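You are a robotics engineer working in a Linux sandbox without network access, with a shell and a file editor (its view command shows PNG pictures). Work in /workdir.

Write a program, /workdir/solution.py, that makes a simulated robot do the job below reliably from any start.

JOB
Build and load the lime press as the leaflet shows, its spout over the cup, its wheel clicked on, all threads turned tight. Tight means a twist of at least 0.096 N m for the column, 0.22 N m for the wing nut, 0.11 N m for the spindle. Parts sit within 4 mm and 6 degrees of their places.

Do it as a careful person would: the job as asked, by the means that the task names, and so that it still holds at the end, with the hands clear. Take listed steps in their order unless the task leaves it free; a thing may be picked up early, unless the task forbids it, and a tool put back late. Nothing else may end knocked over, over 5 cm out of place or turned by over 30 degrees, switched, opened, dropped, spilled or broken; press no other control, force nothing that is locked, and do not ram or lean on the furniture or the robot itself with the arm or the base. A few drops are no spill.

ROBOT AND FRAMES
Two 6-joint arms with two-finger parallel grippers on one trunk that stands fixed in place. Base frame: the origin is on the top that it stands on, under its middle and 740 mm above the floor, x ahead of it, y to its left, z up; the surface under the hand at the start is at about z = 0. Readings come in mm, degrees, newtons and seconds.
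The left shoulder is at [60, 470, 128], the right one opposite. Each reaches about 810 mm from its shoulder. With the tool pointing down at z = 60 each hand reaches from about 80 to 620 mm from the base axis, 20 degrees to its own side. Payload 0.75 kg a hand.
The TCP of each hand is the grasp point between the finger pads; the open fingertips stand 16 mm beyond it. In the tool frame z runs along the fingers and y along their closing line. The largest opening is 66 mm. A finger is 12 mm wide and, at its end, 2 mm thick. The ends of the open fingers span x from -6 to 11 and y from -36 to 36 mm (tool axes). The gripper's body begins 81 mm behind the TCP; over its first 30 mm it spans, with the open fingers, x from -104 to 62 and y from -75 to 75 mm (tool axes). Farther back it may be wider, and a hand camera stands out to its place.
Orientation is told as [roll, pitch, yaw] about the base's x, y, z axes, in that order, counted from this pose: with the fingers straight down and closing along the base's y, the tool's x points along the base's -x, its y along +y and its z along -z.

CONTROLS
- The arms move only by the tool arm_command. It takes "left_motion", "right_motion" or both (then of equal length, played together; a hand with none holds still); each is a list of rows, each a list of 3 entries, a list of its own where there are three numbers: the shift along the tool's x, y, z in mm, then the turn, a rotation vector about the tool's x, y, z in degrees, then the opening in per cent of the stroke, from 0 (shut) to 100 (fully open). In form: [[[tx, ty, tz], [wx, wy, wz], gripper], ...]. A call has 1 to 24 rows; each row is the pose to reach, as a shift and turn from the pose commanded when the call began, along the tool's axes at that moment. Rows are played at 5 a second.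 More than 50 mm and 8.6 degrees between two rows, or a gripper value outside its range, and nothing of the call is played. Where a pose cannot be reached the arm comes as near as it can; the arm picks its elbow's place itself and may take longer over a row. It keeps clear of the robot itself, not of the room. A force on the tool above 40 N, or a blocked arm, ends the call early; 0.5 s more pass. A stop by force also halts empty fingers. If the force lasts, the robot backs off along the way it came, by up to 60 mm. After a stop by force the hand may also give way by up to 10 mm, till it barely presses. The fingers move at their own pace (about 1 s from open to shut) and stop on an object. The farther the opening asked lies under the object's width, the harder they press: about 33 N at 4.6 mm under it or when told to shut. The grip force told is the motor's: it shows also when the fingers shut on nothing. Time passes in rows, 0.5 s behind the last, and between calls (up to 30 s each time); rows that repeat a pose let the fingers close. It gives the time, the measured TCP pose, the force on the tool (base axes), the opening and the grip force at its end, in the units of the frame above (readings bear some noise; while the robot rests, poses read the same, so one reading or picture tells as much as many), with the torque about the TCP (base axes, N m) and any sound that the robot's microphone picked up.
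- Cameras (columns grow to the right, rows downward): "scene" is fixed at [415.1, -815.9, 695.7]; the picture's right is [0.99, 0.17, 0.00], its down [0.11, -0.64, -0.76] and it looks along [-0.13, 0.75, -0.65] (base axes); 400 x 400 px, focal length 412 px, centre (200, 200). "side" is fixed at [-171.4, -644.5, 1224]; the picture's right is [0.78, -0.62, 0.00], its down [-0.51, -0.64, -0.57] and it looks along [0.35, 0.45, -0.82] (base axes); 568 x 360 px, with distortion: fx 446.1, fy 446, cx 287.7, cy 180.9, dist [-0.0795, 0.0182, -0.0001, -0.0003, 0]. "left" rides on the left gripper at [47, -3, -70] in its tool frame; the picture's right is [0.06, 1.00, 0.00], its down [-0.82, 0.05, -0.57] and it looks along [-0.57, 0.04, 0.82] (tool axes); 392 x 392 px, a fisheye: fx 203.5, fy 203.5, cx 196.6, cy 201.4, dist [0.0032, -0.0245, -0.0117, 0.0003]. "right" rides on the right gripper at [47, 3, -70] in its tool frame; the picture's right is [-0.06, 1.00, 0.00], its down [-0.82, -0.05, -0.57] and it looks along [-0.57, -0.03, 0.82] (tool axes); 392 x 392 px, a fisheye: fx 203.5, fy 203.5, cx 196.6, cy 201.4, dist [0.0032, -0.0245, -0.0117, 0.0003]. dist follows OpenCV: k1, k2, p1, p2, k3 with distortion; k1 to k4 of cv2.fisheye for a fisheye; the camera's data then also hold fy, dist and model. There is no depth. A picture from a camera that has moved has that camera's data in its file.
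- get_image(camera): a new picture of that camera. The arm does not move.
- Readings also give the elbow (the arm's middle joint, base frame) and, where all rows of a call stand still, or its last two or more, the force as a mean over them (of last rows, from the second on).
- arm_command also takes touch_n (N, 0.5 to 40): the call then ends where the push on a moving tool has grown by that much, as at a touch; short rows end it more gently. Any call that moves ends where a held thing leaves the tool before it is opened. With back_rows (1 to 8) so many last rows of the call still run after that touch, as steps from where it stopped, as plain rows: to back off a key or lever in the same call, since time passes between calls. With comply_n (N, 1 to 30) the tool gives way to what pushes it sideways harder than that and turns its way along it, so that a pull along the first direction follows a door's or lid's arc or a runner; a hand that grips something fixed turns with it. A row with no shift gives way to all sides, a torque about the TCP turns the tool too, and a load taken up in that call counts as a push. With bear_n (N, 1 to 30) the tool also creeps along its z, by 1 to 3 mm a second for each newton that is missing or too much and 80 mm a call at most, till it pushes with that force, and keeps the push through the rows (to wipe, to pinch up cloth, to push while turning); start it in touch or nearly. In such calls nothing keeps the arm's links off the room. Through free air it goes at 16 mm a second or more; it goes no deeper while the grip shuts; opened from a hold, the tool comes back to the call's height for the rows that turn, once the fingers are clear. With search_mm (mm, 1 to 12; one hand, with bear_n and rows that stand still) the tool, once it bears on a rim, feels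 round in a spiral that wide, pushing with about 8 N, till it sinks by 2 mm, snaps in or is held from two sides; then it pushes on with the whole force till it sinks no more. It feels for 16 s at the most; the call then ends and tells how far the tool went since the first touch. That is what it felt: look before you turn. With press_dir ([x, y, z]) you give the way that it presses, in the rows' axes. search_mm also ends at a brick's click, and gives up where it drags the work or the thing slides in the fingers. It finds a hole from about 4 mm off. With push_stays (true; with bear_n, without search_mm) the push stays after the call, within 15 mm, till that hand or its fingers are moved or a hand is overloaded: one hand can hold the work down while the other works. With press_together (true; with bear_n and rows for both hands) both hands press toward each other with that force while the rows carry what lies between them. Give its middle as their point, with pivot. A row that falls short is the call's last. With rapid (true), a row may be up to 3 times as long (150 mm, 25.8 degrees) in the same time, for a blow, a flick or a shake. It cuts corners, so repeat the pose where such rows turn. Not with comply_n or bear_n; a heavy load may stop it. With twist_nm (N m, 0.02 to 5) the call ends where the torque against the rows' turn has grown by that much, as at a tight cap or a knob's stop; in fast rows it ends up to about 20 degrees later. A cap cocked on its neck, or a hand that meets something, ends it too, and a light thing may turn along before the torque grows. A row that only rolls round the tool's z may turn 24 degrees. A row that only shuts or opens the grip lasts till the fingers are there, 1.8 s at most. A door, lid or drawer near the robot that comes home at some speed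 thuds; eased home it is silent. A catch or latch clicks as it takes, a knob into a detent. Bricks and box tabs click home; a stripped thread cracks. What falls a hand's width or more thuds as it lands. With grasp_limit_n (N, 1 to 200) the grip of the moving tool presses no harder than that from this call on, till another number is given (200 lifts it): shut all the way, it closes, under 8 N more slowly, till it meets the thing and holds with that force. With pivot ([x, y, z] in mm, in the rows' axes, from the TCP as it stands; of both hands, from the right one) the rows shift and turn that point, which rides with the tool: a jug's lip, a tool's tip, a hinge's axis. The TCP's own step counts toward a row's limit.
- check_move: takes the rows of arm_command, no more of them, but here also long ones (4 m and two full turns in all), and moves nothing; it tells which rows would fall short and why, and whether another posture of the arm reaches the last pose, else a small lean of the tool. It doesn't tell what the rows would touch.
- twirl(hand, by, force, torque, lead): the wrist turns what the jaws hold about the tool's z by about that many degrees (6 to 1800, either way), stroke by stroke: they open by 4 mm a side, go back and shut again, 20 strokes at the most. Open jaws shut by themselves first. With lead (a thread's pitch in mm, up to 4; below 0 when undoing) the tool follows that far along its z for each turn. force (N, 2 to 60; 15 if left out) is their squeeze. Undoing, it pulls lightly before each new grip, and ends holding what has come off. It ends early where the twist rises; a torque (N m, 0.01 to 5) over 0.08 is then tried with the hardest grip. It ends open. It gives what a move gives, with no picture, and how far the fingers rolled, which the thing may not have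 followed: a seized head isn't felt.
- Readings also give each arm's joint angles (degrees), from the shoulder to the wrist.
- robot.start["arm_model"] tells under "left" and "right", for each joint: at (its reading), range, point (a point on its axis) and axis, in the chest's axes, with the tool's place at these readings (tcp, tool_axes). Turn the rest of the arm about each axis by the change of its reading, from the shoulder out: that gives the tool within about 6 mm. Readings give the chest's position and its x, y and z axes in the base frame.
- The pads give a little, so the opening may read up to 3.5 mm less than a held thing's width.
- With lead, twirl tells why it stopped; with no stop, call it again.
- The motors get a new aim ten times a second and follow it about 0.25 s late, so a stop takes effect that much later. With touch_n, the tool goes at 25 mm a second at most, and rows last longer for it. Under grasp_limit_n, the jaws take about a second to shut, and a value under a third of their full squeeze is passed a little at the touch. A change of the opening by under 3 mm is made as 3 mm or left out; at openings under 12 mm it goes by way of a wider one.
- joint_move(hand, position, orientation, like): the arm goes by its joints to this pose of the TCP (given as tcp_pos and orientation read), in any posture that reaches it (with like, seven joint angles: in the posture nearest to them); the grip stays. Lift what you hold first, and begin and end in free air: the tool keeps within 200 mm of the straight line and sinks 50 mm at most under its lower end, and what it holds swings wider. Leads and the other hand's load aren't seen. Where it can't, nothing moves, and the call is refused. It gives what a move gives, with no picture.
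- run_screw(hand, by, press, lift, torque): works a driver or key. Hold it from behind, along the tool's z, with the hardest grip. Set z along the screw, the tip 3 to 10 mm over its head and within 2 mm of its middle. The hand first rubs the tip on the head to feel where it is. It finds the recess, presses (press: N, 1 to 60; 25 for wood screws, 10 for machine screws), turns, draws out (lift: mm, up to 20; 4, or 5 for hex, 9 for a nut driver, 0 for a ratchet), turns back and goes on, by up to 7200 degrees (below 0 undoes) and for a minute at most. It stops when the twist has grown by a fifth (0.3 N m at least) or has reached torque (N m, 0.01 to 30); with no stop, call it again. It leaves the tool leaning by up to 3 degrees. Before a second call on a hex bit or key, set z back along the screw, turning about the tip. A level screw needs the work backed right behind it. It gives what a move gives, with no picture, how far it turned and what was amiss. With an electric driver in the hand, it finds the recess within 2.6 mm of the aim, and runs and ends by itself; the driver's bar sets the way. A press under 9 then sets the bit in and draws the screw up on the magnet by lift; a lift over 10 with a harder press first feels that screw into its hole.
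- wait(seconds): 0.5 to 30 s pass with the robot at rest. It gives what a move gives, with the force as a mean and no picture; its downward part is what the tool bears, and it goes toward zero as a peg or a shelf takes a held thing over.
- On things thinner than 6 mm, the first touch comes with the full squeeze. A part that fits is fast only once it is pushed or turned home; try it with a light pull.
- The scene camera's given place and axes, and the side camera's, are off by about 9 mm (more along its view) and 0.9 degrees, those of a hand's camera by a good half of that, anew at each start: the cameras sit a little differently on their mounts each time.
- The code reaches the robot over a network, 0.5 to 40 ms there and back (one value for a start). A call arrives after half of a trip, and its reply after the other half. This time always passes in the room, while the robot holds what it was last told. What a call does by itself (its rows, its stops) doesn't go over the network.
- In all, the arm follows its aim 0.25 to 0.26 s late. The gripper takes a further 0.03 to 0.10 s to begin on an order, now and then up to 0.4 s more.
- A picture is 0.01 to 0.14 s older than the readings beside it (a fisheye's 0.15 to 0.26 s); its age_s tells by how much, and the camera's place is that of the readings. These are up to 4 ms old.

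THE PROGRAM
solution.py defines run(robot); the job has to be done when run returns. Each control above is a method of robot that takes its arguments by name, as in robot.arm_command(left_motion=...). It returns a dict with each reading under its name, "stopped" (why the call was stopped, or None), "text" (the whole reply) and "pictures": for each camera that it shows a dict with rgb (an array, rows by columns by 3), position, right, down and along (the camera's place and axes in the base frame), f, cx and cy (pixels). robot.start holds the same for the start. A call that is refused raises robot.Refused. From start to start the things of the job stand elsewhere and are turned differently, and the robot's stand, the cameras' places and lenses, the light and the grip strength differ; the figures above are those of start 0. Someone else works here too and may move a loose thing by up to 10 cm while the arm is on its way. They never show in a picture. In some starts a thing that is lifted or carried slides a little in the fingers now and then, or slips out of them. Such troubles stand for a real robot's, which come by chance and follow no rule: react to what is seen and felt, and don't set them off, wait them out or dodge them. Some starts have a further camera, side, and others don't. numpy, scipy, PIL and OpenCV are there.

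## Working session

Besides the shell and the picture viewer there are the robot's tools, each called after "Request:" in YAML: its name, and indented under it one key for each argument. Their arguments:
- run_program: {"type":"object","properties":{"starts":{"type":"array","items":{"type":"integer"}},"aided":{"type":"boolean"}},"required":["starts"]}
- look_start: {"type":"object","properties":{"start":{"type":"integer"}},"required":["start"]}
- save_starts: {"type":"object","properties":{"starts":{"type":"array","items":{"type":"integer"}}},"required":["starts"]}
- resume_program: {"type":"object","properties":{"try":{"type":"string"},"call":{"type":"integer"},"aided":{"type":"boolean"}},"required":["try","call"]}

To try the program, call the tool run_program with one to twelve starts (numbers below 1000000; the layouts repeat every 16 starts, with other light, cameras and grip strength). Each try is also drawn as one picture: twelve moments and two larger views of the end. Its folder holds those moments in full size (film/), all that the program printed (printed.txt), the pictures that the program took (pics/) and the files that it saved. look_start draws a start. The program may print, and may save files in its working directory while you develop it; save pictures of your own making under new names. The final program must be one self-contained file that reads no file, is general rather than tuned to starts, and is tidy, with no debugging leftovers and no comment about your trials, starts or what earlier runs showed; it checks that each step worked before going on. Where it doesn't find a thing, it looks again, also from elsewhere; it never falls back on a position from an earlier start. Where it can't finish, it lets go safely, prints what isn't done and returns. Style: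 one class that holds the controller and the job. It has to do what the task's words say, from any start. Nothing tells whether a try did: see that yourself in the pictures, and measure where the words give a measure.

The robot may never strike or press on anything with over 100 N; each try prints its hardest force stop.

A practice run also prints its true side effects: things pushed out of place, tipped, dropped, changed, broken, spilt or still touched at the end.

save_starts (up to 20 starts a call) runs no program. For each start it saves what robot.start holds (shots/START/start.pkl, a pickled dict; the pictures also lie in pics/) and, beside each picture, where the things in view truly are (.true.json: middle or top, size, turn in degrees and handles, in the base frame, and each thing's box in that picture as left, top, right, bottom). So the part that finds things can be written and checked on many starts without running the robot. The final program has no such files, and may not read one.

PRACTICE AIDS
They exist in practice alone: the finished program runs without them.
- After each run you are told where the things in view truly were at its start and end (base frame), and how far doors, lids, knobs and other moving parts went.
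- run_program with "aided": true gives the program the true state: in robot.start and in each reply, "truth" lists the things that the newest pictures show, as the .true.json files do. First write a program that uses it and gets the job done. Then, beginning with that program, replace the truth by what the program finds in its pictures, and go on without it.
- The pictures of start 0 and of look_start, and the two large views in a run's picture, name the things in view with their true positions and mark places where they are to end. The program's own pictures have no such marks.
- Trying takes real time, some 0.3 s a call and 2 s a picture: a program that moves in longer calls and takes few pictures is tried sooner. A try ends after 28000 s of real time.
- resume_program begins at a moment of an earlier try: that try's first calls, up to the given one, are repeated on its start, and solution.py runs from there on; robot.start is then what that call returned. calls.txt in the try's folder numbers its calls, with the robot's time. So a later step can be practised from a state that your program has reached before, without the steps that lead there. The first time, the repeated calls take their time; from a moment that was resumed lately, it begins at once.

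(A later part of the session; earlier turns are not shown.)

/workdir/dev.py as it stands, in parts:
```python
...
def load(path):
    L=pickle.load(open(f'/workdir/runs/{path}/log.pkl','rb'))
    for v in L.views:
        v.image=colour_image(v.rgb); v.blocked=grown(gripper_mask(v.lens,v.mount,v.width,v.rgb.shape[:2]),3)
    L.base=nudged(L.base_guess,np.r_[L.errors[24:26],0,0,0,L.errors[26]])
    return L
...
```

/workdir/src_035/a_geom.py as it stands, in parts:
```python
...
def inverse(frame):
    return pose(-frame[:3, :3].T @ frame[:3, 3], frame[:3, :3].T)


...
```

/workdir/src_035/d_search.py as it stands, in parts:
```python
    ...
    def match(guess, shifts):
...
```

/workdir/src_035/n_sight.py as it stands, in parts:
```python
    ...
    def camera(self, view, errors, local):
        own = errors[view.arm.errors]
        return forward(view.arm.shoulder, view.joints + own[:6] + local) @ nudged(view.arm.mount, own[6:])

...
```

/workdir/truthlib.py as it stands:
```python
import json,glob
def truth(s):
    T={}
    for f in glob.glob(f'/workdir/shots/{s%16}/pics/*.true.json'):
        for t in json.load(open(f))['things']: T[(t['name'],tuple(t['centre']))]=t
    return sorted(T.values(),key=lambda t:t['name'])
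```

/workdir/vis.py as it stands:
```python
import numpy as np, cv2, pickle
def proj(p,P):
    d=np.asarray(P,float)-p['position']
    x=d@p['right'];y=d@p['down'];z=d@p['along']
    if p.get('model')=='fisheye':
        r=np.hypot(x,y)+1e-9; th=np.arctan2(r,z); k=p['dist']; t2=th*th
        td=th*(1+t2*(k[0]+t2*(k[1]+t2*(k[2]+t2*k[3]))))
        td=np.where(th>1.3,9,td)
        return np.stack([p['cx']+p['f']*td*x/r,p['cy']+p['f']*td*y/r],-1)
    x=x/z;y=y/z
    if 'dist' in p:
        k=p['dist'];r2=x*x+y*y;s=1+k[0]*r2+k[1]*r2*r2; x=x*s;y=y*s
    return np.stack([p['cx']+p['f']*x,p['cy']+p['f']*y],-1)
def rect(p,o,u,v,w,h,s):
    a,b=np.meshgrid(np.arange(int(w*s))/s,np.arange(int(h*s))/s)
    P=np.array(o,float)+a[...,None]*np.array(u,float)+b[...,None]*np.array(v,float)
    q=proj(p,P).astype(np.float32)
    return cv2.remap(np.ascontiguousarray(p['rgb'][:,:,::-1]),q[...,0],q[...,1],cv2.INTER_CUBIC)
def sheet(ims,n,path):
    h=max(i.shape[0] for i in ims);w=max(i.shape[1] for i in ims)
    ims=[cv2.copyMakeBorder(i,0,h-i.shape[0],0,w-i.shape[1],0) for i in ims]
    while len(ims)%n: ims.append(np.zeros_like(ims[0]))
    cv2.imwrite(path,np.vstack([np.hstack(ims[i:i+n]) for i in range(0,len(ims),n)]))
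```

```bash
cd /workdir && python3 show.py 035_start58 51 52 53 57 kinds=pan,disc half=170 k=2 cols=2; sed -n '262,270p' runs/035_start58/calls.txt; python3 - <<'EOF'
from dev import *
L=load('035_start58')
for i,v in enumerate(L.views[51:58],51):
    T=v.truth['things'] if isinstance(v.truth,dict) else v.truth or []
    F=v.camera@inverse(v.mount)
    print(i,v.tag,v.n,v.width,[(t['name'][-4:],t['centre'],t['yaw'],t['tilt']) for t in T if 'pan' in t['name'] or 'disc' in t['name']], F[:3,3],F[:3,2],F[:3,1])
EOF
```

```text
262 376.3 s arm_command
263 377.3 s wait
264 377.3 s get_image
265 380.6 s arm_command
266 381.6 s wait
267 381.6 s get_image
268 382.6 s arm_command
269 384.3 s arm_command
270 385.0 s arm_command
51 sight_site 244 49.0 [(' pan', [369.0, -80.0, 66.0], -89.0, 0), ('disc', [375.0, -82.0, 85.0], 148.0, 1)] [376.37 -77.33  97.68] [-0.01 -0.5  -0.87] [-1.    0.02 -0.  ]
52 two_views 264 56.1 [(' pan', [366.0, -63.0, 75.0], -91.0, 8), ('disc', [376.0, -62.0, 76.0], 143.0, 8)] [379.7  -59.21  89.94] [-0.02 -0.46 -0.89] [-1.    0.01  0.02]
53 look_at 267 56.4 [(' pan', [361.0, -66.0, 118.0], 165.0, 51), ('disc', [357.0, -74.0, 118.0], 54.0, 51)] [351.68 -78.68 132.38] [ 0.48 -0.14 -0.86] [ 0.25  0.97 -0.02]
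54 view_base 273 56.4 [(' pan', [313.0, 21.0, 262.0], 117.0, 36), ('disc', [305.0, 18.0, 263.0], -1.0, 36)] [302.87  15.22 278.4 ] [ 0.12 -0.22 -0.97] [0.88 0.47 0.  ]
55 view_base 276 56.4 [(' pan', [371.0, 52.0, 266.0], 77.0, 36), ('disc', [363.0, 55.0, 267.0], -41.0, 36)] [362.85  53.37 282.98] [-0.05 -0.26 -0.97] [ 0.98 -0.21  0.  ]
56 view_base 279 56.4 [(' pan', [246.0, -5.0, 264.0], 157.0, 36), ('disc', [242.0, -13.0, 265.0], 40.0, 36)] [239.75 -17.22 280.02] [ 0.25 -0.1  -0.96] [0.37 0.93 0.  ]
57 look_at 283 65.5 [(' pan', [319.0, 440.0, 213.0], 169.0, 22), ('disc', [316.0, 431.0, 214.0], 47.0, 22)] [381.18 -88.3  141.48] [ 0.17  0.2  -0.96] [-0.76  0.65  0.  ]
```

View /workdir/v/s.png

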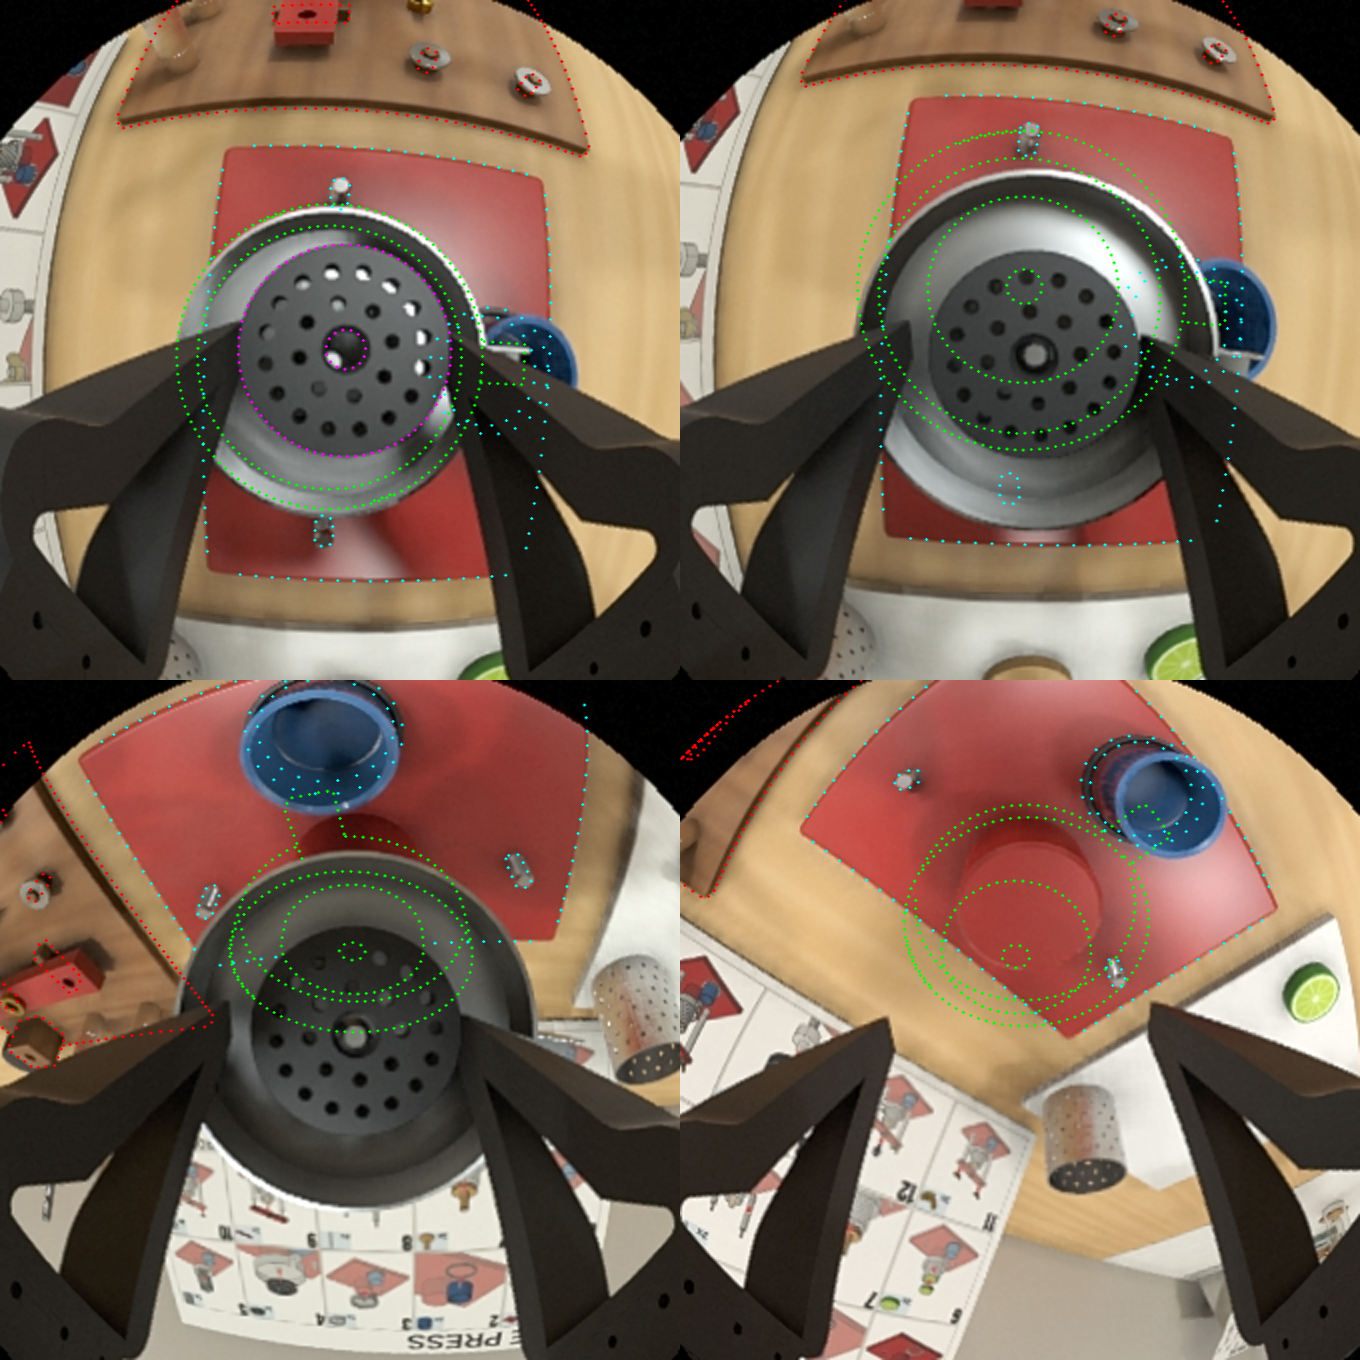

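```bash
cd /workdir; grep -h "  spout\|swing\|ASKEW\|TRUE aim" runs/035_start{48,49,50,51,52,53,54,55,56,57,62}/printed.txt | cut -c1-70 | tr '\n' ';' | sed 's/  */ /g'; echo; grep -n "mark\|^the\|^no\|^some\|PUTBACK\|  base\|\[[0-9]* [0-9]*s\]\|nudge\|board\|stand" runs/035_start62/printed.txt | cut -c1-200 | head -90
```

```text
 spout 0.66 -0.7 ([14.0, 1.0, 66.0], -91.0, 0);TRUE aim pan ([14.0, 1.0, 66.0], -91.0, 0); spout 0.50 -1.4 ([13.0, 1.0, 66.0], -91.0, 0);TRUE aim pan ([13.0, 1.0, 66.0], -91.0, 0);ASKEW 8; spout 0.68 3.8 ([12.0, -1.0, 66.0], -86.0, 0); swing right 15 cost 18; spout 0.70 1.1 ([13.0, 0.0, 66.0], -90.0, 0);TRUE aim pan ([13.0, 0.0, 66.0], -90.0, 0);ASKEW 6; swing right 15 cost 18; spout 0.49 6.3 ([12.0, -2.0, 66.0], -85.0, 0); swing right 15 cost 18; spout 0.40 1.0 ([13.0, 0.0, 66.0], -89.0, 0);TRUE aim pan ([13.0, 0.0, 66.0], -89.0, 0);ASKEW 8; spout 0.66 7.3 ([13.0, -1.0, 66.0], -82.0, 0); swing right 15 cost 19; spout 0.74 0.1 ([13.0, 1.0, 66.0], -90.0, 0);TRUE aim pan ([13.0, 1.0, 66.0], -90.0, 0); spout 0.56 -0.7 ([14.0, 1.0, 66.0], -91.0, 0);TRUE aim pan ([14.0, 1.0, 66.0], -91.0, 0); spout 0.55 -0.7 ([15.0, 0.0, 66.0], -91.0, 0);TRUE aim pan ([15.0, 0.0, 66.0], -91.0, 0); spout 0.42 -0.6 ([15.0, 1.0, 66.0], -90.0, 0);TRUE aim pan ([15.0, 1.0, 66.0], -90.0, 0); spout 0.77 0.9 ([13.0, -1.0, 66.0], -89.0, 0);TRUE aim pan ([13.0, -1.0, 66.0], -89.0, 0);ASKEW 13; swing left 15 cost 19; spout 0.63 13.2 ([14.0, -3.0, 66.0], -77.0, 0); swing left 15 cost 19; spout 0.55 2.9 ([13.0, 1.0, 66.0], -87.0, 0);TRUE aim pan ([13.0, 1.0, 66.0], -87.0, 0);ASKEW 12; spout 0.61 10.6 ([14.0, -1.0, 66.0], -80.0, 0); swing right 15 cost 17; spout 0.74 0.7 ([14.0, 1.0, 66.0], -90.0, 0);TRUE aim pan ([14.0, 1.0, 66.0], -90.0, 0);ASKEW 6; swing right 15 cost 18; spout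 0.47 6.3 ([14.0, -1.0, 66.0], -85.0, 0); swing right 15 cost 18; spout 0.43 0.5 ([14.0, 1.0, 66.0], -90.0, 0);TRUE aim pan ([14.0, 1.0, 66.0], -90.0, 0); spout 0.55 -1.1 ([14.0, 0.0, 66.0], -90.0, 0);TRUE aim pan ([14.0, 0.0, 66.0], -90.0, 0);ASKEW 10; swing right 15 cost 18; spout 0.59 9.3 ([14.0, -2.0, 66.0], -82.0, 0); swing right 15 cost 18; spout 0.60 -0.7 ([13.0, 1.0, 66.0], -91.0, 0);TRUE aim pan ([13.0, 1.0, 66.0], -91.0, 0); spout 0.75 -0.4 ([13.0, -1.0, 66.0], -90.0, 0);TRUE aim pan ([13.0, -1.0, 66.0], -90.0, 0); spout 0.51 -1.4 ([13.0, 1.0, 66.0], -90.0, 0);TRUE aim pan ([13.0, 1.0, 66.0], -90.0, 0);ASKEW -11; spout 0.47 -11.4 ([14.0, 3.0, 66.0], -101.0, 0); swing left 15 cost 17; spout 0.56 -0.4 ([14.0, -1.0, 66.0], -91.0, 0);TRUE aim pan ([14.0, -1.0, 66.0], -91.0, 0); spout 0.45 -0.1 ([14.0, 1.0, 66.0], -90.0, 0);TRUE aim pan ([14.0, 1.0, 66.0], -90.0, 0); spout 0.69 -0.9 ([14.0, 0.0, 66.0], -91.0, 0);TRUE aim pan ([14.0, 0.0, 66.0], -91.0, 0);ASKEW -10; swing left 15 cost 19; spout 0.44 -9.8 ([13.0, 3.0, 66.0], -100.0, 0); swing left 15 cost 19; spout 0.54 0.9 ([13.0, -1.0, 66.0], -90.0, 0);TRUE aim pan ([13.0, -1.0, 66.0], -90.0, 0);ASKEW 13; spout 0.76 14.0 ([13.0, -1.0, 66.0], -76.0, 0); swing right 15 cost 17; spout 0.60 0.5 ([13.0, 1.0, 66.0], -90.0, 0);TRUE aim pan ([13.0, 1.0, 66.0], -90.0, 0);ASKEW -14; swing right 15 cost 19; spout 0.52 -16.8 ([14.0, 4.0, 66.0], -107.0, 0); swing right 15 cost 20; spout 0.44 -2.4 ([13.0, 0.0, 66.0], -92.0, 0);TRUE aim pan ([13.0, 0.0, 66.0], -92.0, 0);
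1:== mark 64 t=100 wall=212 
13:== mark 108 t=158 wall=275 cup
23:== mark 147 t=211 wall=331 pan
28:== mark 173 t=250 wall=368 pan
39:== mark 220 t=313 wall=439 disc
50:== mark 261 t=369 wall=500 basket
59:== mark 301 t=424 wall=539 lime
68:PUTBACK lime [ 216.4 -134.7    6. ] 0 [([377.0, -79.0, 77.0], 60.0, 0), ([215.0, -136.0, 6.0], 119.0, 0)]
88:== mark 422 t=582 wall=690 lime
98:== mark 463 t=640 wall=742 plunger
105:== mark 503 t=700 wall=837 pan
113:PUTBACK column [ 165.7 -243.4   83.5] 0 [([165.0, -244.0, 84.0], -55.0, 0), ([469.0, -310.0, 94.0], -86.0, 0)]
132:the column has swivelled in the fingers.
152:  [751 1023s] stopped in row 2 (right hand): the torque grew by the amount asked
156:== mark 767 t=1040 wall=1236 column
164:PUTBACK column [ 165.7 -243.4   83.5] 0 [([378.0, -10.0, 102.0], 99.0, 0), ([165.0, -245.0, 84.0], -28.0, 0)]
184:  [924 1243s] stopped in row 3 (right hand): the torque grew by the amount asked
188:== mark 940 t=1260 wall=1483 column
196:PUTBACK crossbar [ 165.7 -243.4    9. ] 0 [([164.0, -247.0, 9.0], -121.0, 0)]
208:== mark 1020 t=1358 wall=1580 crossbar
223:== mark 1073 t=1426 wall=1688 washer
232:== mark 1105 t=1465 wall=1729 washer
247:the nut is not on its thread.
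260:  stand up at [292.3 188.   14.3] tilt 34 tool [ 0.   8.3 -5.5]
288:the nut is not on its thread.
295:  [1475 1958s] stopped in row 7 (left hand): the torque grew by the amount asked
306:  [1559 2070s] stopped in row 8 (left hand): the torque grew by the amount asked
308:  [1567 2082s] stops so far: 1, the hardest at 40 N / stopped in row 1 (left hand): the force on the tool passed its limit at 40 N (the readings are from after the stop)
312:  base True [ 0.8  0.7 -0.2]
328:== mark 1661 t=2205 wall=2877 nut
347:  [1740 2302s] heard: thud / stops so far: 1, the hardest at 40 N
351:the nut is not on its thread.
356:  nudge [-1.  -0.3  0. ] [ 380.8 -195.8   18.5] cost 21
358:  stand up at [ 322.8 -314.5   14.3] tilt 34 tool [-0.  -8.3 -5.5]
391:  [1975 2655s] stops so far: 1, the hardest at 40 N / stopped in row 6 (right hand): the torque grew by the amount asked
395:== mark 1984 t=2664 wall=3491 nut
411:  nudge [ 1.  -0.3  0. ] [ 424.  -340.4   28.5] cost 232
440:no hand can take the spindle to its place.
697:the spindle is not to be found.
811:no hand can take the spindle to its place.
1052:the spindle is not to be found.
```

```bash
cd /workdir && sed -n '196,345p' runs/035_start62/printed.txt | cut -c1-190
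```

```text
PUTBACK crossbar [ 165.7 -243.4    9. ] 0 [([164.0, -247.0, 9.0], -121.0, 0)]
(put back).
  measure crossbar [ 164.3 -246.3    9.3] [-0.0, 0.0, 1.0] support 0.88 colour 0.83
  measure crossbar [ 164.2 -246.1    9.2] [-0.0, 0.0, 1.0] support 0.87 colour 0.84
  plan crossbar right lean 0 w 30 cost 6
  last look 0.81 0.70 [ 0.1 -0.1 -0.  -0.2 -0.6  0. ] [ 0.   0.1 -0.1  0.2 -0.1  0.1]
  grasp [ 0.1  0.4 -0.7  0.1  0.   0.2] w 29.6 f 32.9 [-2.5, -1.2, 2.7]
  hold 0.72 383 [-1.  -0.1  0.3 -0.   0.3 -0. ]
  poke [0. 0. 0.] at [ 0.5 -0.1 31.8] reached 0.8 [4.2, 5.0, 6.8]
  poke [-0.  -0.2  0.8] at [-0.9 -1.4 30.3] reached -5.8 [2.9, 3.8, -0.5]
  inspect crossbar 0.61 0.62 [-0.5  0.1] [ 0.5  0.6 -0.6  0.2  0. ]
TRUE stack crossbar ([23.0, -1.0, 165.0], -90.0, 0)
== mark 1020 t=1358 wall=1580 crossbar
  measure washer [ 330.1 -256.2   23.4] [-0.02, 0.06, 1.0] support 0.90 colour 0.82
  plan washer right lean 10 w 22 cost 16
  last look 0.79 0.79 [ 0.1 -0.3  0.1  0.1  0.4 -0.3] [ 0.5 -0.2 -0.6  0.   0.1 -0.1]
  grasp [ 0.8 -0.1  0.3  0.2 -0.2 -0.1] w 20.4 f 33.0 [0.5, 0.3, 4.0]
  hold 0.65 62 [ 0.2  0.   1.  -0.1  0.3  0. ]
  poke [0. 0. 0.] at [ 0.1  0.5 19.1] reached -0.9 [4.3, 5.0, 5.1]
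  poke [ 0.4  0.7 -0.9] at [-0.4  0.3 16.1] reached -0.6 [2.0, 4.8, 8.1]
  hold 0.78 62 [-0.1  0.2  0.1  0.  -0.1 -0. ]
  poke [ 1.6  1.4 -0.9] at [ 0.1  0.5 19.3] reached 0.3 [2.8, 3.8, 6.8]
  hold 0.70 62 [ 0.   0.1 -0.2 -0.1  0.3 -0. ]
  poke [ 0.4  2.  -0.9] at [-1.  -0.7 20.2] reached -6.6 [3.7, 4.9, 2.0]
  hold 0.66 62 [-0.2  0.1  0.4 -0.1  0.4  0. ]
  inspect washer 0.58 0.69 [-0.5  2.3] [ 2.4  0.5 -0.5  0.1  0. ]
TRUE stack washer ([22.0, 70.0, 170.0], -43.0, 0)
== mark 1073 t=1426 wall=1688 washer
  measure washer [ 269.7 -260.2   22.7] [-0.0, 0.0, 1.0] support 0.81 colour 0.75
  plan washer right lean 0 w 22 cost 3
  last look 0.89 1.00 [ 0.1  0.1 -0.3 -0.8 -0.1  0.2] [ 0.2  0.2 -0.5 -0.1  0.   0. ]
  grasp [-0.8  0.5 -0.   0.2 -0.   0. ] w 20.4 f 33.1 [-0.4, -0.7, 2.9]
  hold 0.68 65 [-1.2 -0.1 -0.9  0.   0.1  0. ]
  poke [0. 0. 0.] at [ 0.6 -0.1 18.8] reached -5.9 [3.3, 2.7, 0.7]
  inspect washer 0.76 0.74 [-0.9 -0.3] [ 1.  2. -2.  0.  0.]
TRUE stack washer ([22.0, -70.0, 170.0], -118.0, 0)
== mark 1105 t=1465 wall=1729 washer
  measure nut [ 274.3 -328.3   22.7] [-0.0, -0.0, 1.0] support 0.79 colour 0.91
  plan nut right lean 20 w 15.6 cost 11
  last look 0.79 0.78 [ 0.1  0.  -0.1 -0.2 -0.1 -0.2] [ 0.1  0.  -0.1 -0.  -0.  -0.1]
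  grasp [-0.6 -0.1 -0.7 -0.1  0.2 -0.3] w 15.0 f 33.6 [2.2, 0.2, 6.4]
  hold 0.85 76 [ 0.2 -0.6  0.6  1.2  2.2 -0.8]
  poke [0. 0. 0.] at [ 0.2 -0.1 19.8] reached 1.0 [0.7, 1.7, 6.0]
  poke [-0.3 -0.4  1. ] at [ 1.1  0.3 18.3] reached -6.1 [4.6, 5.8, 0.8]
  wind nut right lean 8.3 start -5 friction 0.07
  stroke 0 gone 165 left 6.9 M 0.07 w 15.0 [1.8 0.  5.5] ([25.0, 68.0, 196.0], 75.0, 13)
  missed 10.9 [-0.2  0.2  1.1]
  missed 10.9 [-0.8 -1.4  2.7]
  missed 10.9 [ 0.2 -0.8 -3.9]
  missed 10.9 [ 0.3 -0.3 -1.4]
  missed 10.9 [ 0.  -0.7  2.2]
the nut is not on its thread.
  measure nut [373.3  -9.1 179.7] [0.0, 0.0, 1.0] support 0.35 colour 0.00
  measure nut [ 399.8 -302.2   26.2] [-0.01, -0.37, 0.93] support 0.34 colour 0.04
  measure nut [ 334.  -324.5   23.4] [-0.0, 0.0, 1.0] support 0.61 colour 0.90
  measure nut [ 475.5 -414.5   16.3] [0.01, 0.88, -0.48] support 0.83 colour 0.11
  measure nut [ 400.3 -295.2   12.7] [-0.04, -0.25, 0.97] support 0.43 colour 0.15
  measure nut [ 333.8 -324.3   22.6] [-0.0, 0.0, 1.0] support 0.68 colour 0.89
  measure nut [ 462.4 -396.7   19.5] [-0.86, 0.51, -0.01] support 0.52 colour 0.21
  measure nut [ 393.6 -292.2   12.7] [0.0, -0.0, 1.0] support 0.25 colour 0.04
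  measure nut [ 334.  -324.4   23. ] [-0.0, 0.0, 1.0] support 0.70 colour 0.88
  measure nut [ 334.  -324.4   23. ] [-0.0, 0.0, 1.0] support 0.70 colour 0.88
  measure nut [323.2 263.1  18.7] [0.86, 0.5, 0.0] support 0.90 colour 0.84
  measure nut [322.7 262.7  18.2] [0.87, 0.49, 0.0] support 0.89 colour 0.89
  stand up at [292.3 188.   14.3] tilt 34 tool [ 0.   8.3 -5.5]
  plan nut left lean 0 w 9.6 cost 45
  last look 0.85 0.82 [0.2 0.2 0.4 0.1 0.1 0.3] [0.1 0.  0.3 0.1 0.  0.2]
  grasp [-0.4  0.6 -1.  -0.1  0.1  0.2] w 9.5 f 32.6 [-0.4, -1.0, 3.8]
  put [ 1.9 -1.5  1.  -0.5 -1.1 -0.1] [-3.2, 3.1, 13.5] 9.5
  measure nut [291.9 188.7  21.5] [-0.0, 0.0, 1.0] support 0.88 colour 0.73
  plan nut left lean 20 w 39 cost 10
  last look 0.91 0.94 [ 0.3 -0.1 -0.1 -0.3 -0.7  0.1] [ 0.4 -0.1 -0.4  0.   0.   0.1]
  grasp [-0.  -0.1 -0.6  0.1  0.   0.1] w 38.1 f 32.7 [-0.4, 1.4, -0.5]
  hold 0.81 78 [ 0.4 -0.  -0.7  0.2  1.8  0.2]
  poke [0. 0. 0.] at [-1.6  0.5 13.5] reached -5.6 [3.2, -6.3, 2.2]
  wind nut right lean 8.3 start 25 friction 0.04
  stroke 0 gone 135 left 7.0 M 0.06 w 15.0 [-1.4  0.8 -0.3] ([22.0, 70.0, 188.0], 71.0, 0)
  stroke 1 gone 180 left 6.4 M 0.08 w 15.0 [-1.2  1.4 -1.8] ([22.0, 70.0, 188.0], -117.0, 0)
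  stroke 2 gone 179 left 5.8 M 0.09 w 15.0 [-1.4  0.2  6.2] ([22.0, 70.0, 187.0], 63.0, 0)
  stroke 3 gone 179 left 5.2 M 0.12 w 15.0 [-1.   2.3  5.3] ([22.0, 70.0, 186.0], -116.0, 0)
  stroke 4 gone 179 left 4.5 M 0.11 w 15.0 [-0.7 -0.2 -2.7] ([22.0, 70.0, 186.0], 65.0, 0)
  stroke 5 gone 179 left 3.9 M 0.09 w 15.0 [-0.9 -0.2  4.1] ([22.0, 70.0, 185.0], -115.0, 0)
  bar 0.13 573 [-2.9 -1.6 -0.3 -0.9]
  missed 11.6 [0.8 0.1 2.8]
  bar 0.09 523 [ 3.9 -1.4  0.8 -0.8]
  missed 11.6 [ 1.8 -1.   0.2]
  bar 0.11 582 [ 4.   3.2  0.7 -0.1]
  missed 11.2 [ 1.6 -1.  -1.2]
  bar 0.12 615 [ 4.9  3.6 -0.4 -0. ]
  missed 11.6 [ 0.3 -3.8 -1.8]
  bar 0.11 636 [ 3.6  3.5  0.1 -0.2]
  missed 10.9 [0.  2.2 4.6]
the nut is not on its thread.
  measure nut [385.2   2.9 189. ] [0.0, 0.0, 1.0] support 0.59 colour 0.70
  bar 0.61 933 [ 8.2 -2.2  2.3 -0. ]
  inspect nut 0.56 0.67 [-0.9 -1.1] [ 1.4 -0.1  0.1  3.6  0. ]
  bar 0.64 462 [ 9.8 -3.   1.7  0.3]
  wind nut left lean 10.4 start -105 friction 0.02
  bar 0.23 508 [ 6.3 -1.1  0.3 -0.5]
  [1475 1958s] stopped in row 7 (left hand): the torque grew by the amount asked
  stroke 0 gone 131 left 5.1 M -0.02 w 15.3 [-2.1 -2.3 -0.3] ([29.2, 68.9, 188.0], 88.0, 2)
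  not tight [0.12, 0.14, 0.16, 0.17, 0.17, 0.1, 0.1, 0.13, 0.16, 0.12, 0.13, 0.11, 0.08, 0.04, 0.1, 0.06, 0.07, 0.09, 0.03, 0.05, 0.06, 0.08, 0.09, 0.08, 0.05, 0.03, 0.02, 0.03] w 15.3 ([30.
  stroke 1 gone 180 left 4.1 M 0.05 w 15.0 [-0.8 -0.8  3.8] ([30.8, 70.4, 186.0], 153.0, 3)
  bar 0.52 653 [ 9.9 -5.6 -0.2 -0.1]
  stroke 2 gone 179 left 3.5 M 0.07 w 15.3 [-1.2  1.9  3. ] ([30.8, 70.4, 185.0], -27.0, 3)
  missed 17.7 [ 4.3  2.2 -1.2]
  bar 0.42 613 [ 9.2 -4.   0.9  0. ]
  stroke 3 gone 179 left 2.8 M 0.06 w 15.0 [-0.2  0.4  5.2] ([29.9, 70.1, 185.0], 156.0, 3)
  bar 0.28 641 [ 5.6 -1.4  1.1  0.2]
  stroke 4 gone 179 left 2.2 M 0.09 w 15.0 [-1.3  0.3  3.8] ([32.1, 69.7, 184.0], -23.0, 3)
  [1559 2070s] stopped in row 8 (left hand): the torque grew by the amount asked
  stroke 5 gone 148 left 1.7 M -0.06 w 15.3 [0.9 0.6 2.8] ([32.1, 69.7, 184.0], -146.0, 3)
  [1567 2082s] stops so far: 1, the hardest at 40 N / stopped in row 1 (left hand): the force on the tool passed its limit at 40 N (the readings are from after the stop)
  missed 35.4 [-2.1  5.  -6.2]
  bar 0.48 322 [ 3.8 -8.8 -0.2 -0.6]
  missed 35.0 [ 2.3 -1.3 -0.2]
  base True [ 0.8  0.7 -0.2]
  bar 0.56 643 [ 3.7 -7.7  1.6 -1.3]
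  missed 18.4 [ 1.5  4.3 -0.5]
  bar 0.57 620 [ 3.5 -7.4  2.1 -1. ]
  missed 18.4 [-1.2  2.  -2.4]
  bar 0.51 619 [ 2.5 -6.2  1.2 -1.5]
  tight [0.07, 0.1, 0.06, 0.09, 0.09, 0.15, 0.08, 0.12, 0.27, 0.36] w 15.6 ([25.9, 65.7, 186.0], -172.0, 2)
  bar 0.50 622 [ 2.2 -7.   1.1 -2. ]
  missed 18.4 [2.7 0.5 0.8]
  bar 0.51 592 [ 2.2 -6.9  1.4 -1.9]
  missed 18.4 [1.6 1.3 0.3]
  bar 0.55 667 [ 2.7 -6.8  1.2 -1.8]
  missed 18.4 [ 5.2  1.2 -0.4]
  bar 0.57 566 [ 1.6 -6.9  1.3 -1.9]
  tight [0.14, 0.21, 0.34] w 15.6 ([28.2, 68.4, 184.0], -173.0, 2)
TRUE fasten nut ([24.7, 66.4, 186.0], -174.0, 2)
== mark 1661 t=2205 wall=2877 nut
  measure nut [ 334.1 -324.7   23.2] [0.0, 0.0, 1.0] support 0.77 colour 0.91
  plan nut right lean 0 w 39 cost 1
  last look 0.73 0.63 [-0.  -0.   0.  -0.1  0.2 -0. ] [-0.  0.  0.  0.  0.  0.]
  grasp [-0.3  0.1 -1.5 -0.1  0.2 -0.1] w 38.1 f 33.7 [-1.0, 0.2, 7.6]
  hold 0.67 90 [-0.8  0.1  0.2 -0.9 -1.  -0.2]
  bar 0.51 381 [ 3.7  2.9  0.7 -1.3]
  poke [0. 0. 0.] at [-0.2  0.4 17.2] reached 0.9 [2.0, 3.6, 6.8]
  poke [-0.1 -0.2  0.9] at [ 0.3 -0.4 15.9] reached -2.7 [1.7, 3.8, 6.9]
  poke [1.2 0.5 0.9] at [ 0.2  0.1 16.3] reached -4.0 [1.4, 1.6, 7.0]
  bar 0.47 432 [-0.9 -4.3  2.3 -0.5]
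  wind nut right lean 0.5 start -97 friction 0.05
  bar 0.55 400 [-1.6 -4.   1.1 -0.5]
  missed 17.0 [-0.5  1.4  0.2]
  bar 0.54 422 [-1.6 -4.1  1.4 -0.4]
  missed 17.3 [-0.   2.4  1.2]
  bar 0.48 430 [-1.7 -4.   1.2 -0.4]
  missed 12.6 [-0.3 -1.7 -1. ]
```

```bash
cd /workdir && cat > t74.py <<'EOF'
from dev import *
L=pickle.load(open(f'runs/{sys.argv[1]}/log.pkl','rb')); a,b=int(sys.argv[2]),int(sys.argv[3]); names=sys.argv[4].split(',')
for i,v in enumerate(L.views):
    if a<=v.n<=b:
        T=v.truth['things'] if isinstance(v.truth,dict) else v.truth or []
        F=v.camera@inverse(v.mount)
        print(i,v.arm.name[0],v.tag,v.n,v.width,F[:3,3].round(),' '.join('%s%s %d %d'%(t['name'].split()[-1],[int(x) for x in t['centre']],t['yaw'],t['tilt']) for t in T if any(n in t['name'] for n in names)))
EOF
python3 t74.py 035_start62 1330 1990 base | cut -c1-120; grep -h "wind nut\|wind col\|wind spin" runs/035_start*/printed.txt | awk '{print $2,$3,$5}' | sort | uniq -c | sort -k2,2 -k4,4n | tr '\n' ';' | sed 's/  */ /g'
```

```text
215 r sight_site 1331 66.0 [380.  -6. 228.] base[356, -80, 30] -90 0
216 r sight_site 1341 61.9 [378. -11. 201.] base[356, -80, 30] -90 0
217 r sight_site 1357 61.9 [378. -15. 201.] base[356, -80, 30] -90 0
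218 r sight_site 1375 61.9 [377. -11. 196.] base[356, -80, 30] -90 0
219 r sight_site 1395 60.5 [367. -13. 194.] base[359, -78, 41] -92 10
220 r sight_site 1404 61.5 [378.  -9. 208.] base[338, -57, 34] -105 3
221 r sight_site 1411 61.5 [377.  -8. 190.] base[338, -57, 34] -105 3
222 r sight_site 1419 62.2 [374.  -7. 202.] base[338, -57, 34] -105 3
223 r sight_site 1428 61.5 [377.  -9. 187.] base[338, -57, 34] -105 3
224 r view_base 1442 66.0 [ 289. -169.  283.] base[338, -57, 34] -105 3
225 r view_base 1445 66.0 [ 360. -189.  284.] base[338, -57, 34] -105 3
226 r view_base 1448 66.0 [ 249. -103.  282.] base[338, -57, 34] -105 3
227 r look_at 1451 66.0 [368. -19. 256.] base[338, -57, 34] -105 3
228 r look_at 1454 66.0 [392. -36. 247.] base[338, -57, 34] -105 3
229 l sight_site 1458 66.0 [383.   5. 228.] base[338, -57, 34] -105 3
230 l sight_site 1469 61.9 [386.   3. 199.] base[338, -57, 34] -105 3
231 l sight_site 1518 62.2 [382.   4. 194.] base[338, -58, 34] -105 3
232 l sight_site 1535 61.5 [387.   3. 198.] base[338, -58, 34] -105 3
233 l sight_site 1544 61.9 [385.   4. 196.] base[338, -58, 34] -105 3
234 l sight_site 1572 62.2 [385.   4. 194.] base[339, -57, 33] -106 2
235 l sight_site 1582 61.9 [376.  -7. 193.] base[339, -57, 33] -106 2
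236 l sight_site 1592 62.2 [385.  -2. 205.] base[339, -57, 33] -106 2
237 l sight_site 1602 62.2 [385.   2. 194.] base[339, -57, 33] -106 2
238 l sight_site 1623 61.5 [386.   1. 194.] base[339, -57, 33] -106 2
239 l sight_site 1631 62.2 [383.  -1. 197.] base[339, -57, 33] -106 2
240 l sight_site 1639 62.2 [384.  -4. 206.] base[339, -57, 33] -106 2
241 l sight_site 1649 62.2 [378.  -2. 201.] base[339, -57, 33] -106 2
242 r look_at 1665 66.0 [ 327. -331.   82.] base[339, -57, 33] -106 2
243 r look_at 1668 66.0 [ 344. -337.   82.] base[339, -57, 33] -106 2
244 r grasp 1674 66.0 [ 338. -325.   61.] base[339, -57, 33] -106 2
245 r sight_site 1682 38.1 [ 343. -133.  223.] base[339, -57, 33] -106 2
246 r sight_site 1701 66.0 [ 341. -123.  224.] base[339, -57, 33] -106 2
247 r sight_site 1711 61.9 [ 340. -132.  206.] base[339, -57, 33] -106 2
248 r sight_site 1720 62.2 [ 337. -134.  204.] base[339, -57, 33] -106 2
249 r sight_site 1729 62.2 [ 337. -133.  205.] base[339, -57, 33] -106 2
250 r sight_site 1738 61.5 [ 337. -131.  205.] base[339, -57, 33] -106 2
251 r sight_site 1744 61.9 [ 339. -131.  206.] base[339, -57, 33] -106 2
252 r view_base 1758 66.0 [ 278. -147.  281.] base[339, -57, 33] -106 2
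253 r view_base 1761 66.0 [ 350. -165.  282.] base[339, -57, 33] -106 2
254 r look_at 1764 66.0 [ 333. -143.  259.] base[339, -57, 33] -106 2
255 r look_at 1767 66.0 [ 330. -124.  261.] base[339, -57, 33] -106 2
256 r look_at 1770 66.0 [ 327. -206.   71.] base[339, -57, 33] -106 2
257 r look_at 1773 66.0 [ 370. -211.   74.] base[339, -57, 33] -106 2
258 r look_at 1776 66.0 [ 326. -207.   72.] base[339, -57, 33] -106 2
259 r look_at 1779 66.0 [ 370. -212.   75.] base[339, -57, 33] -106 2
260 r look_at 1790 66.0 [ 301. -214.   70.] base[339, -57, 33] -106 2
261 r look_at 1793 66.0 [ 348. -214.   73.] base[339, -57, 33] -106 2
262 r grasp 1797 66.0 [ 299. -189.   39.] base[339, -57, 33] -106 2
263 r look_at 1814 66.0 [ 315. -322.   85.] base[339, -57, 33] -106 2
264 r look_at 1817 66.0 [ 334. -326.   87.] base[339, -57, 33] -106 2
265 r grasp 1823 66.0 [ 325. -314.   62.] base[339, -57, 33] -106 2
266 r sight_site 1833 38.1 [ 341. -125.  221.] base[339, -57, 33] -106 2
267 r sight_site 1844 66.0 [ 341. -132.  225.] base[339, -57, 33] -106 2
268 r sight_site 1854 61.9 [ 339. -132.  202.] base[339, -57, 33] -106 2
269 r sight_site 1873 61.9 [ 336. -131.  206.] base[339, -57, 33] -106 2
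270 r sight_site 1893 61.9 [ 341. -133.  204.] base[339, -57, 33] -106 2
271 r sight_site 1913 61.9 [ 339. -134.  203.] base[339, -57, 33] -106 2
272 r sight_site 1931 61.9 [ 335. -130.  202.] base[339, -57, 33] -106 2
273 r sight_site 1949 61.9 [ 340. -134.  205.] base[339, -57, 33] -106 2
274 r sight_site 1969 61.9 [ 341. -132.  205.] base[339, -57, 33] -106 2
275 r look_at 1987 66.0 [ 450. -364.  113.] base[339, -57, 33] -106 2
276 r look_at 1990 66.0 [ 408. -338.   85.] base[339, -57, 33] -106 2
 1 column left 0.1; 1 column right 0.1; 1 column left 0.2; 1 column right 0.2; 2 column right 0.3; 4 column left 0.3; 1 column left 0.4; 3 column right 0.4; 1 column left 0.5; 1 column right 0.5; 1 column left 0.6; 1 column right 0.6; 1 column right 0.7; 1 column right 5.4; 1 column right 5.5; 1 column right 6.2; 2 nut right 0.1; 1 nut left 0.2; 4 nut right 0.2; 2 nut left 0.3; 2 nut right 0.4; 4 nut left 0.4; 1 nut left 0.5; 2 nut right 0.5; 2 nut left 0.6; 1 nut right 0.8; 1 nut right 8.2; 2 nut right 8.3; 1 nut right 10.1; 1 nut left 10.4; 1 spindle right 1.2; 2 spindle right 4.0; 1 spindle left 4.3; 1 spindle right 6.1; 1 spindle right 11.8; 2 spindle left 12.3; 1 spindle left 12.8; 1 spindle left 13.4;
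```

```bash
cd /workdir && python3 show.py 035_start62 217 218 219 220 kinds=crossbar half=170 k=2 cols=2; sed -n '1376,1398p' runs/035_start62/calls.txt | tr '\n' ';'; python3 t74.py 035_start62 1370 1405 base,nut,crossbar; python3 - <<'EOF'
from dev import *
L=pickle.load(open(f'runs/035_start62/log.pkl','rb'))
for v in L.views[215:224]: print(v.n,v.joints,(v.camera@inverse(v.mount))[:3,1],(v.camera@inverse(v.mount))[:3,2])
EOF
```

```text
1376 1831.4 s arm_command;1377 1832.6 s arm_command;1378 1833.7 s arm_command;1379 1835.1 s arm_command;1380 1836.2 s arm_command;1381 1839.1 s arm_command;1382 1840.3 s arm_command;1383 1841.8 s arm_command;1384 1844.0 s arm_command;1385 1845.3 s arm_command;1386 1846.5 s arm_command;1387 1847.6 s arm_command;1388 1848.8 s arm_command;1389 1850.4 s arm_command;1390 1853.7 s arm_command;1391 1854.9 s arm_command;1392 1856.0 s arm_command;1393 1858.3 s arm_command;1394 1859.3 s wait;1395 1859.3 s get_image;1396 1861.1 s arm_command;1397 1862.7 s arm_command;1398 1864.2 s arm_command;218 r sight_site 1375 61.9 [377. -11. 196.] base[356, -80, 30] -90 0 crossbar[379, -80, 165] -90 0 nut[334, -325, 20] -86 0 nut[378, -10, 186] -116 0
219 r sight_site 1395 60.5 [367. -13. 194.] base[359, -78, 41] -92 10 crossbar[403, -80, 171] -92 10 nut[334, -325, 20] -86 0 nut[409, -9, 190] -170 10
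220 r sight_site 1404 61.5 [378.  -9. 208.] base[338, -57, 34] -105 3 crossbar[367, -64, 167] -105 3 nut[334, -325, 20] -86 0 nut[386, 2, 187] -127 3
1331 [ 55.64  44.2   22.39  -0.6  102.48  24.1 ] [-0.51  0.85  0.08] [ 0.11  0.16 -0.98]
1341 [55.49 42.83 30.08 -0.49 99.87 23.83] [-0.51  0.86  0.05] [ 0.07  0.1  -0.99]
1357 [ 55.35  41.42  32.79  -0.73  98.59 -20.52] [-0.96  0.26 -0.04] [ 0.07  0.1  -0.99]
1375 [ 55.53  42.55  31.62  -0.16  98.94 -22.55] [-0.97  0.22 -0.04] [ 0.06  0.1  -0.99]
1395 [ 56.42  42.74  31.43  -0.78 101.41 -22.58] [-0.98  0.21 -0.03] [ 0.04  0.06 -1.  ]
1404 [ 55.81  43.7   27.15  -0.98 101.22 -24.9 ] [-0.98  0.18 -0.06] [ 0.08  0.11 -0.99]
1411 [ 55.81  44.3   29.32  -0.51 100.09 -24.85] [-0.98  0.18 -0.04] [ 0.06  0.09 -0.99]
1419 [ 56.    44.52  26.7   -0.28 101.81 -25.  ] [-0.98  0.17 -0.04] [ 0.06  0.1  -0.99]
1428 [ 55.77  45.16  28.25  -0.7  101.19 -25.08] [-0.98  0.18 -0.04] [ 0.05  0.08 -1.  ]
```

View /workdir/v/s.png

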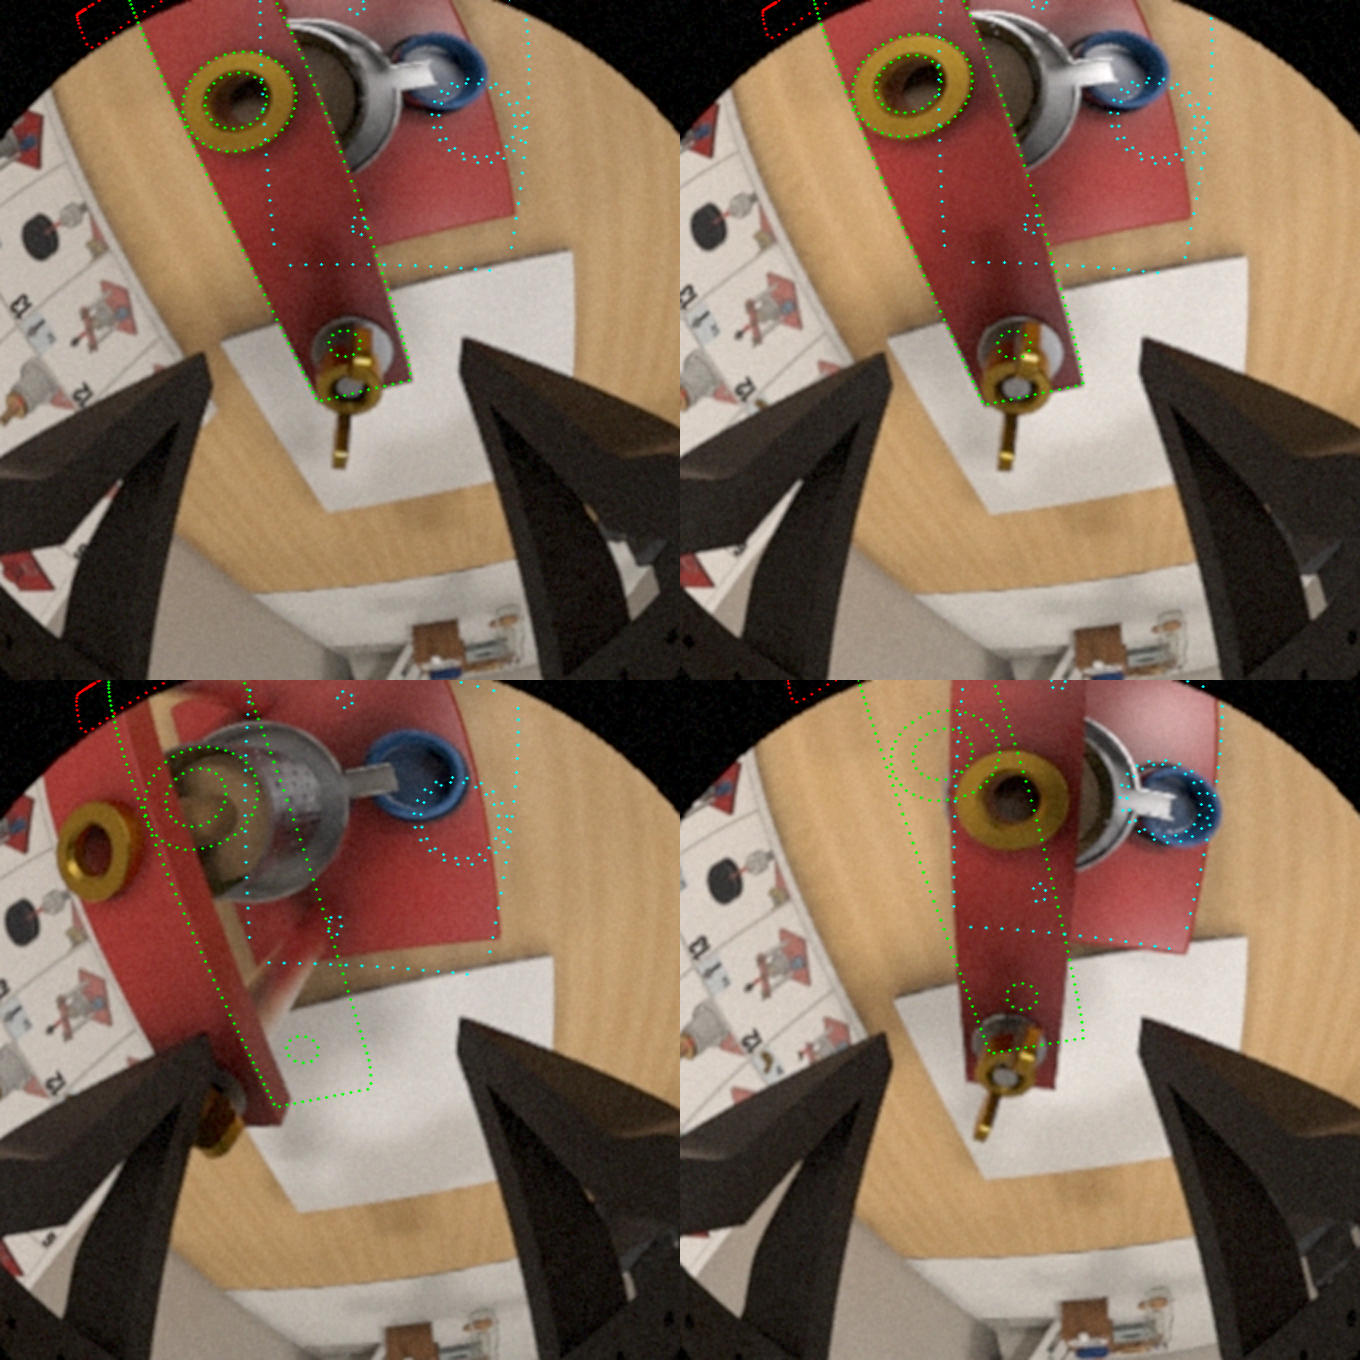

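```bash
cd /workdir && cat > t75.py <<'EOF'
import glob,re,numpy as np
rows=[]
for f in sorted(glob.glob('runs/03[345]_start*/printed.txt')):
    cur=None
    for l in open(f):
        m=re.match(r'  wind (\w+) (\w+) lean ([\d.]+)',l)
        if m: cur=[f[5:-12],m[1],m[2],float(m[3]),[],0]; rows.append(cur)
        m=re.match(r'  stroke \d+ gone.*?\[([^\]]*)\]',l)
        if m and cur: cur[4].append([float(x) for x in m[1].split()])
        if l.startswith('  missed') and cur: cur[5]+=1
for kind in ('column','nut','spindle'):
    for lo,hi in ((0,1),(1,7),(7,11),(11,20)):
        R=[r for r in rows if r[1]==kind and lo<=r[3]<hi and r[4]]
        if R:
            E=np.vstack([r[4] for r in R]); print(kind,lo,hi,len(R),'rms',np.sqrt((E**2).mean(0)).round(1),'zmax',E[:,2].min(),E[:,2].max(),'missed',sum(r[5] for r in R))
for r in rows:
    if r[1]=='nut' and r[3]>1: print(r[:4],[e[2] for e in r[4]],r[5])
EOF
python3 t75.py
```

```text
column 0 1 53 rms [1.5 1.  1.7] zmax -7.0 5.6 missed 0
column 1 7 6 rms [1.8 0.8 3. ] zmax -8.6 3.5 missed 0
column 7 11 1 rms [1.7 0.4 4.9] zmax -5.9 7.6 missed 0
nut 0 1 46 rms [1.5 1.5 1.9] zmax -4.3 10.9 missed 18
nut 1 7 1 rms [1.7 1.3 2.5] zmax -4.0 3.6 missed 0
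nut 7 11 9 rms [1.1 1.4 2.7] zmax -4.4 8.7 missed 42
spindle 0 1 1 rms [0.7 0.4 1.7] zmax -0.5 3.3 missed 0
spindle 1 7 11 rms [0.7 0.4 2.6] zmax -6.3 8.2 missed 0
spindle 11 20 13 rms [0.9 0.9 3.7] zmax -11.2 10.0 missed 1
['033_start23', 'nut', 'right', 9.1] [6.4, -4.4, -2.2, 3.0, -0.8, 1.0, -2.3, -1.4, -1.0, -1.6, 3.9, 3.5, -2.9, -1.3] 2
['034_start32', 'nut', 'left', 1.1] [1.2, -1.8, 0.5, -4.0, 3.6, -3.3, 0.4, -3.4, -2.9, 0.6, 3.0, 1.8, 1.1] 0
['034_start36', 'nut', 'right', 10.7] [-1.2, 4.3, -0.0, -0.5, -1.3, -0.9, -1.4, -0.1, -0.5, 0.8, 2.6, 1.8] 5
['034_start39', 'nut', 'right', 7.2] [1.0, -0.4, 1.7, -0.8, -2.1, 3.1, 3.4, -0.7, -1.3, -2.0, 0.5, 2.2, -1.9] 2
['034_start46', 'nut', 'right', 8.8] [8.7, 0.3, -4.2, -3.5, -1.7, -2.1, 3.7, 3.0, -0.6, -0.8, 0.7, -1.4, -2.1] 1
['035_start52', 'nut', 'right', 10.1] [1.1, 1.9, -3.7, -2.7, 3.8, -0.1, -1.1, 3.9, -2.1, 0.7, 1.7, 1.4] 12
['035_start55', 'nut', 'right', 8.2] [-1.1, 1.5, 0.9, 0.2, -2.4, -1.6, -2.4, 0.9, -0.6, 0.4, -0.5, -3.2, -2.6] 2
['035_start62', 'nut', 'right', 8.3] [5.5] 5
['035_start62', 'nut', 'right', 8.3] [-0.3, -1.8, 6.2, 5.3, -2.7, 4.1] 5
['035_start62', 'nut', 'left', 10.4] [-0.3, 3.8, 3.0, 5.2, 3.8, 2.8] 8
```

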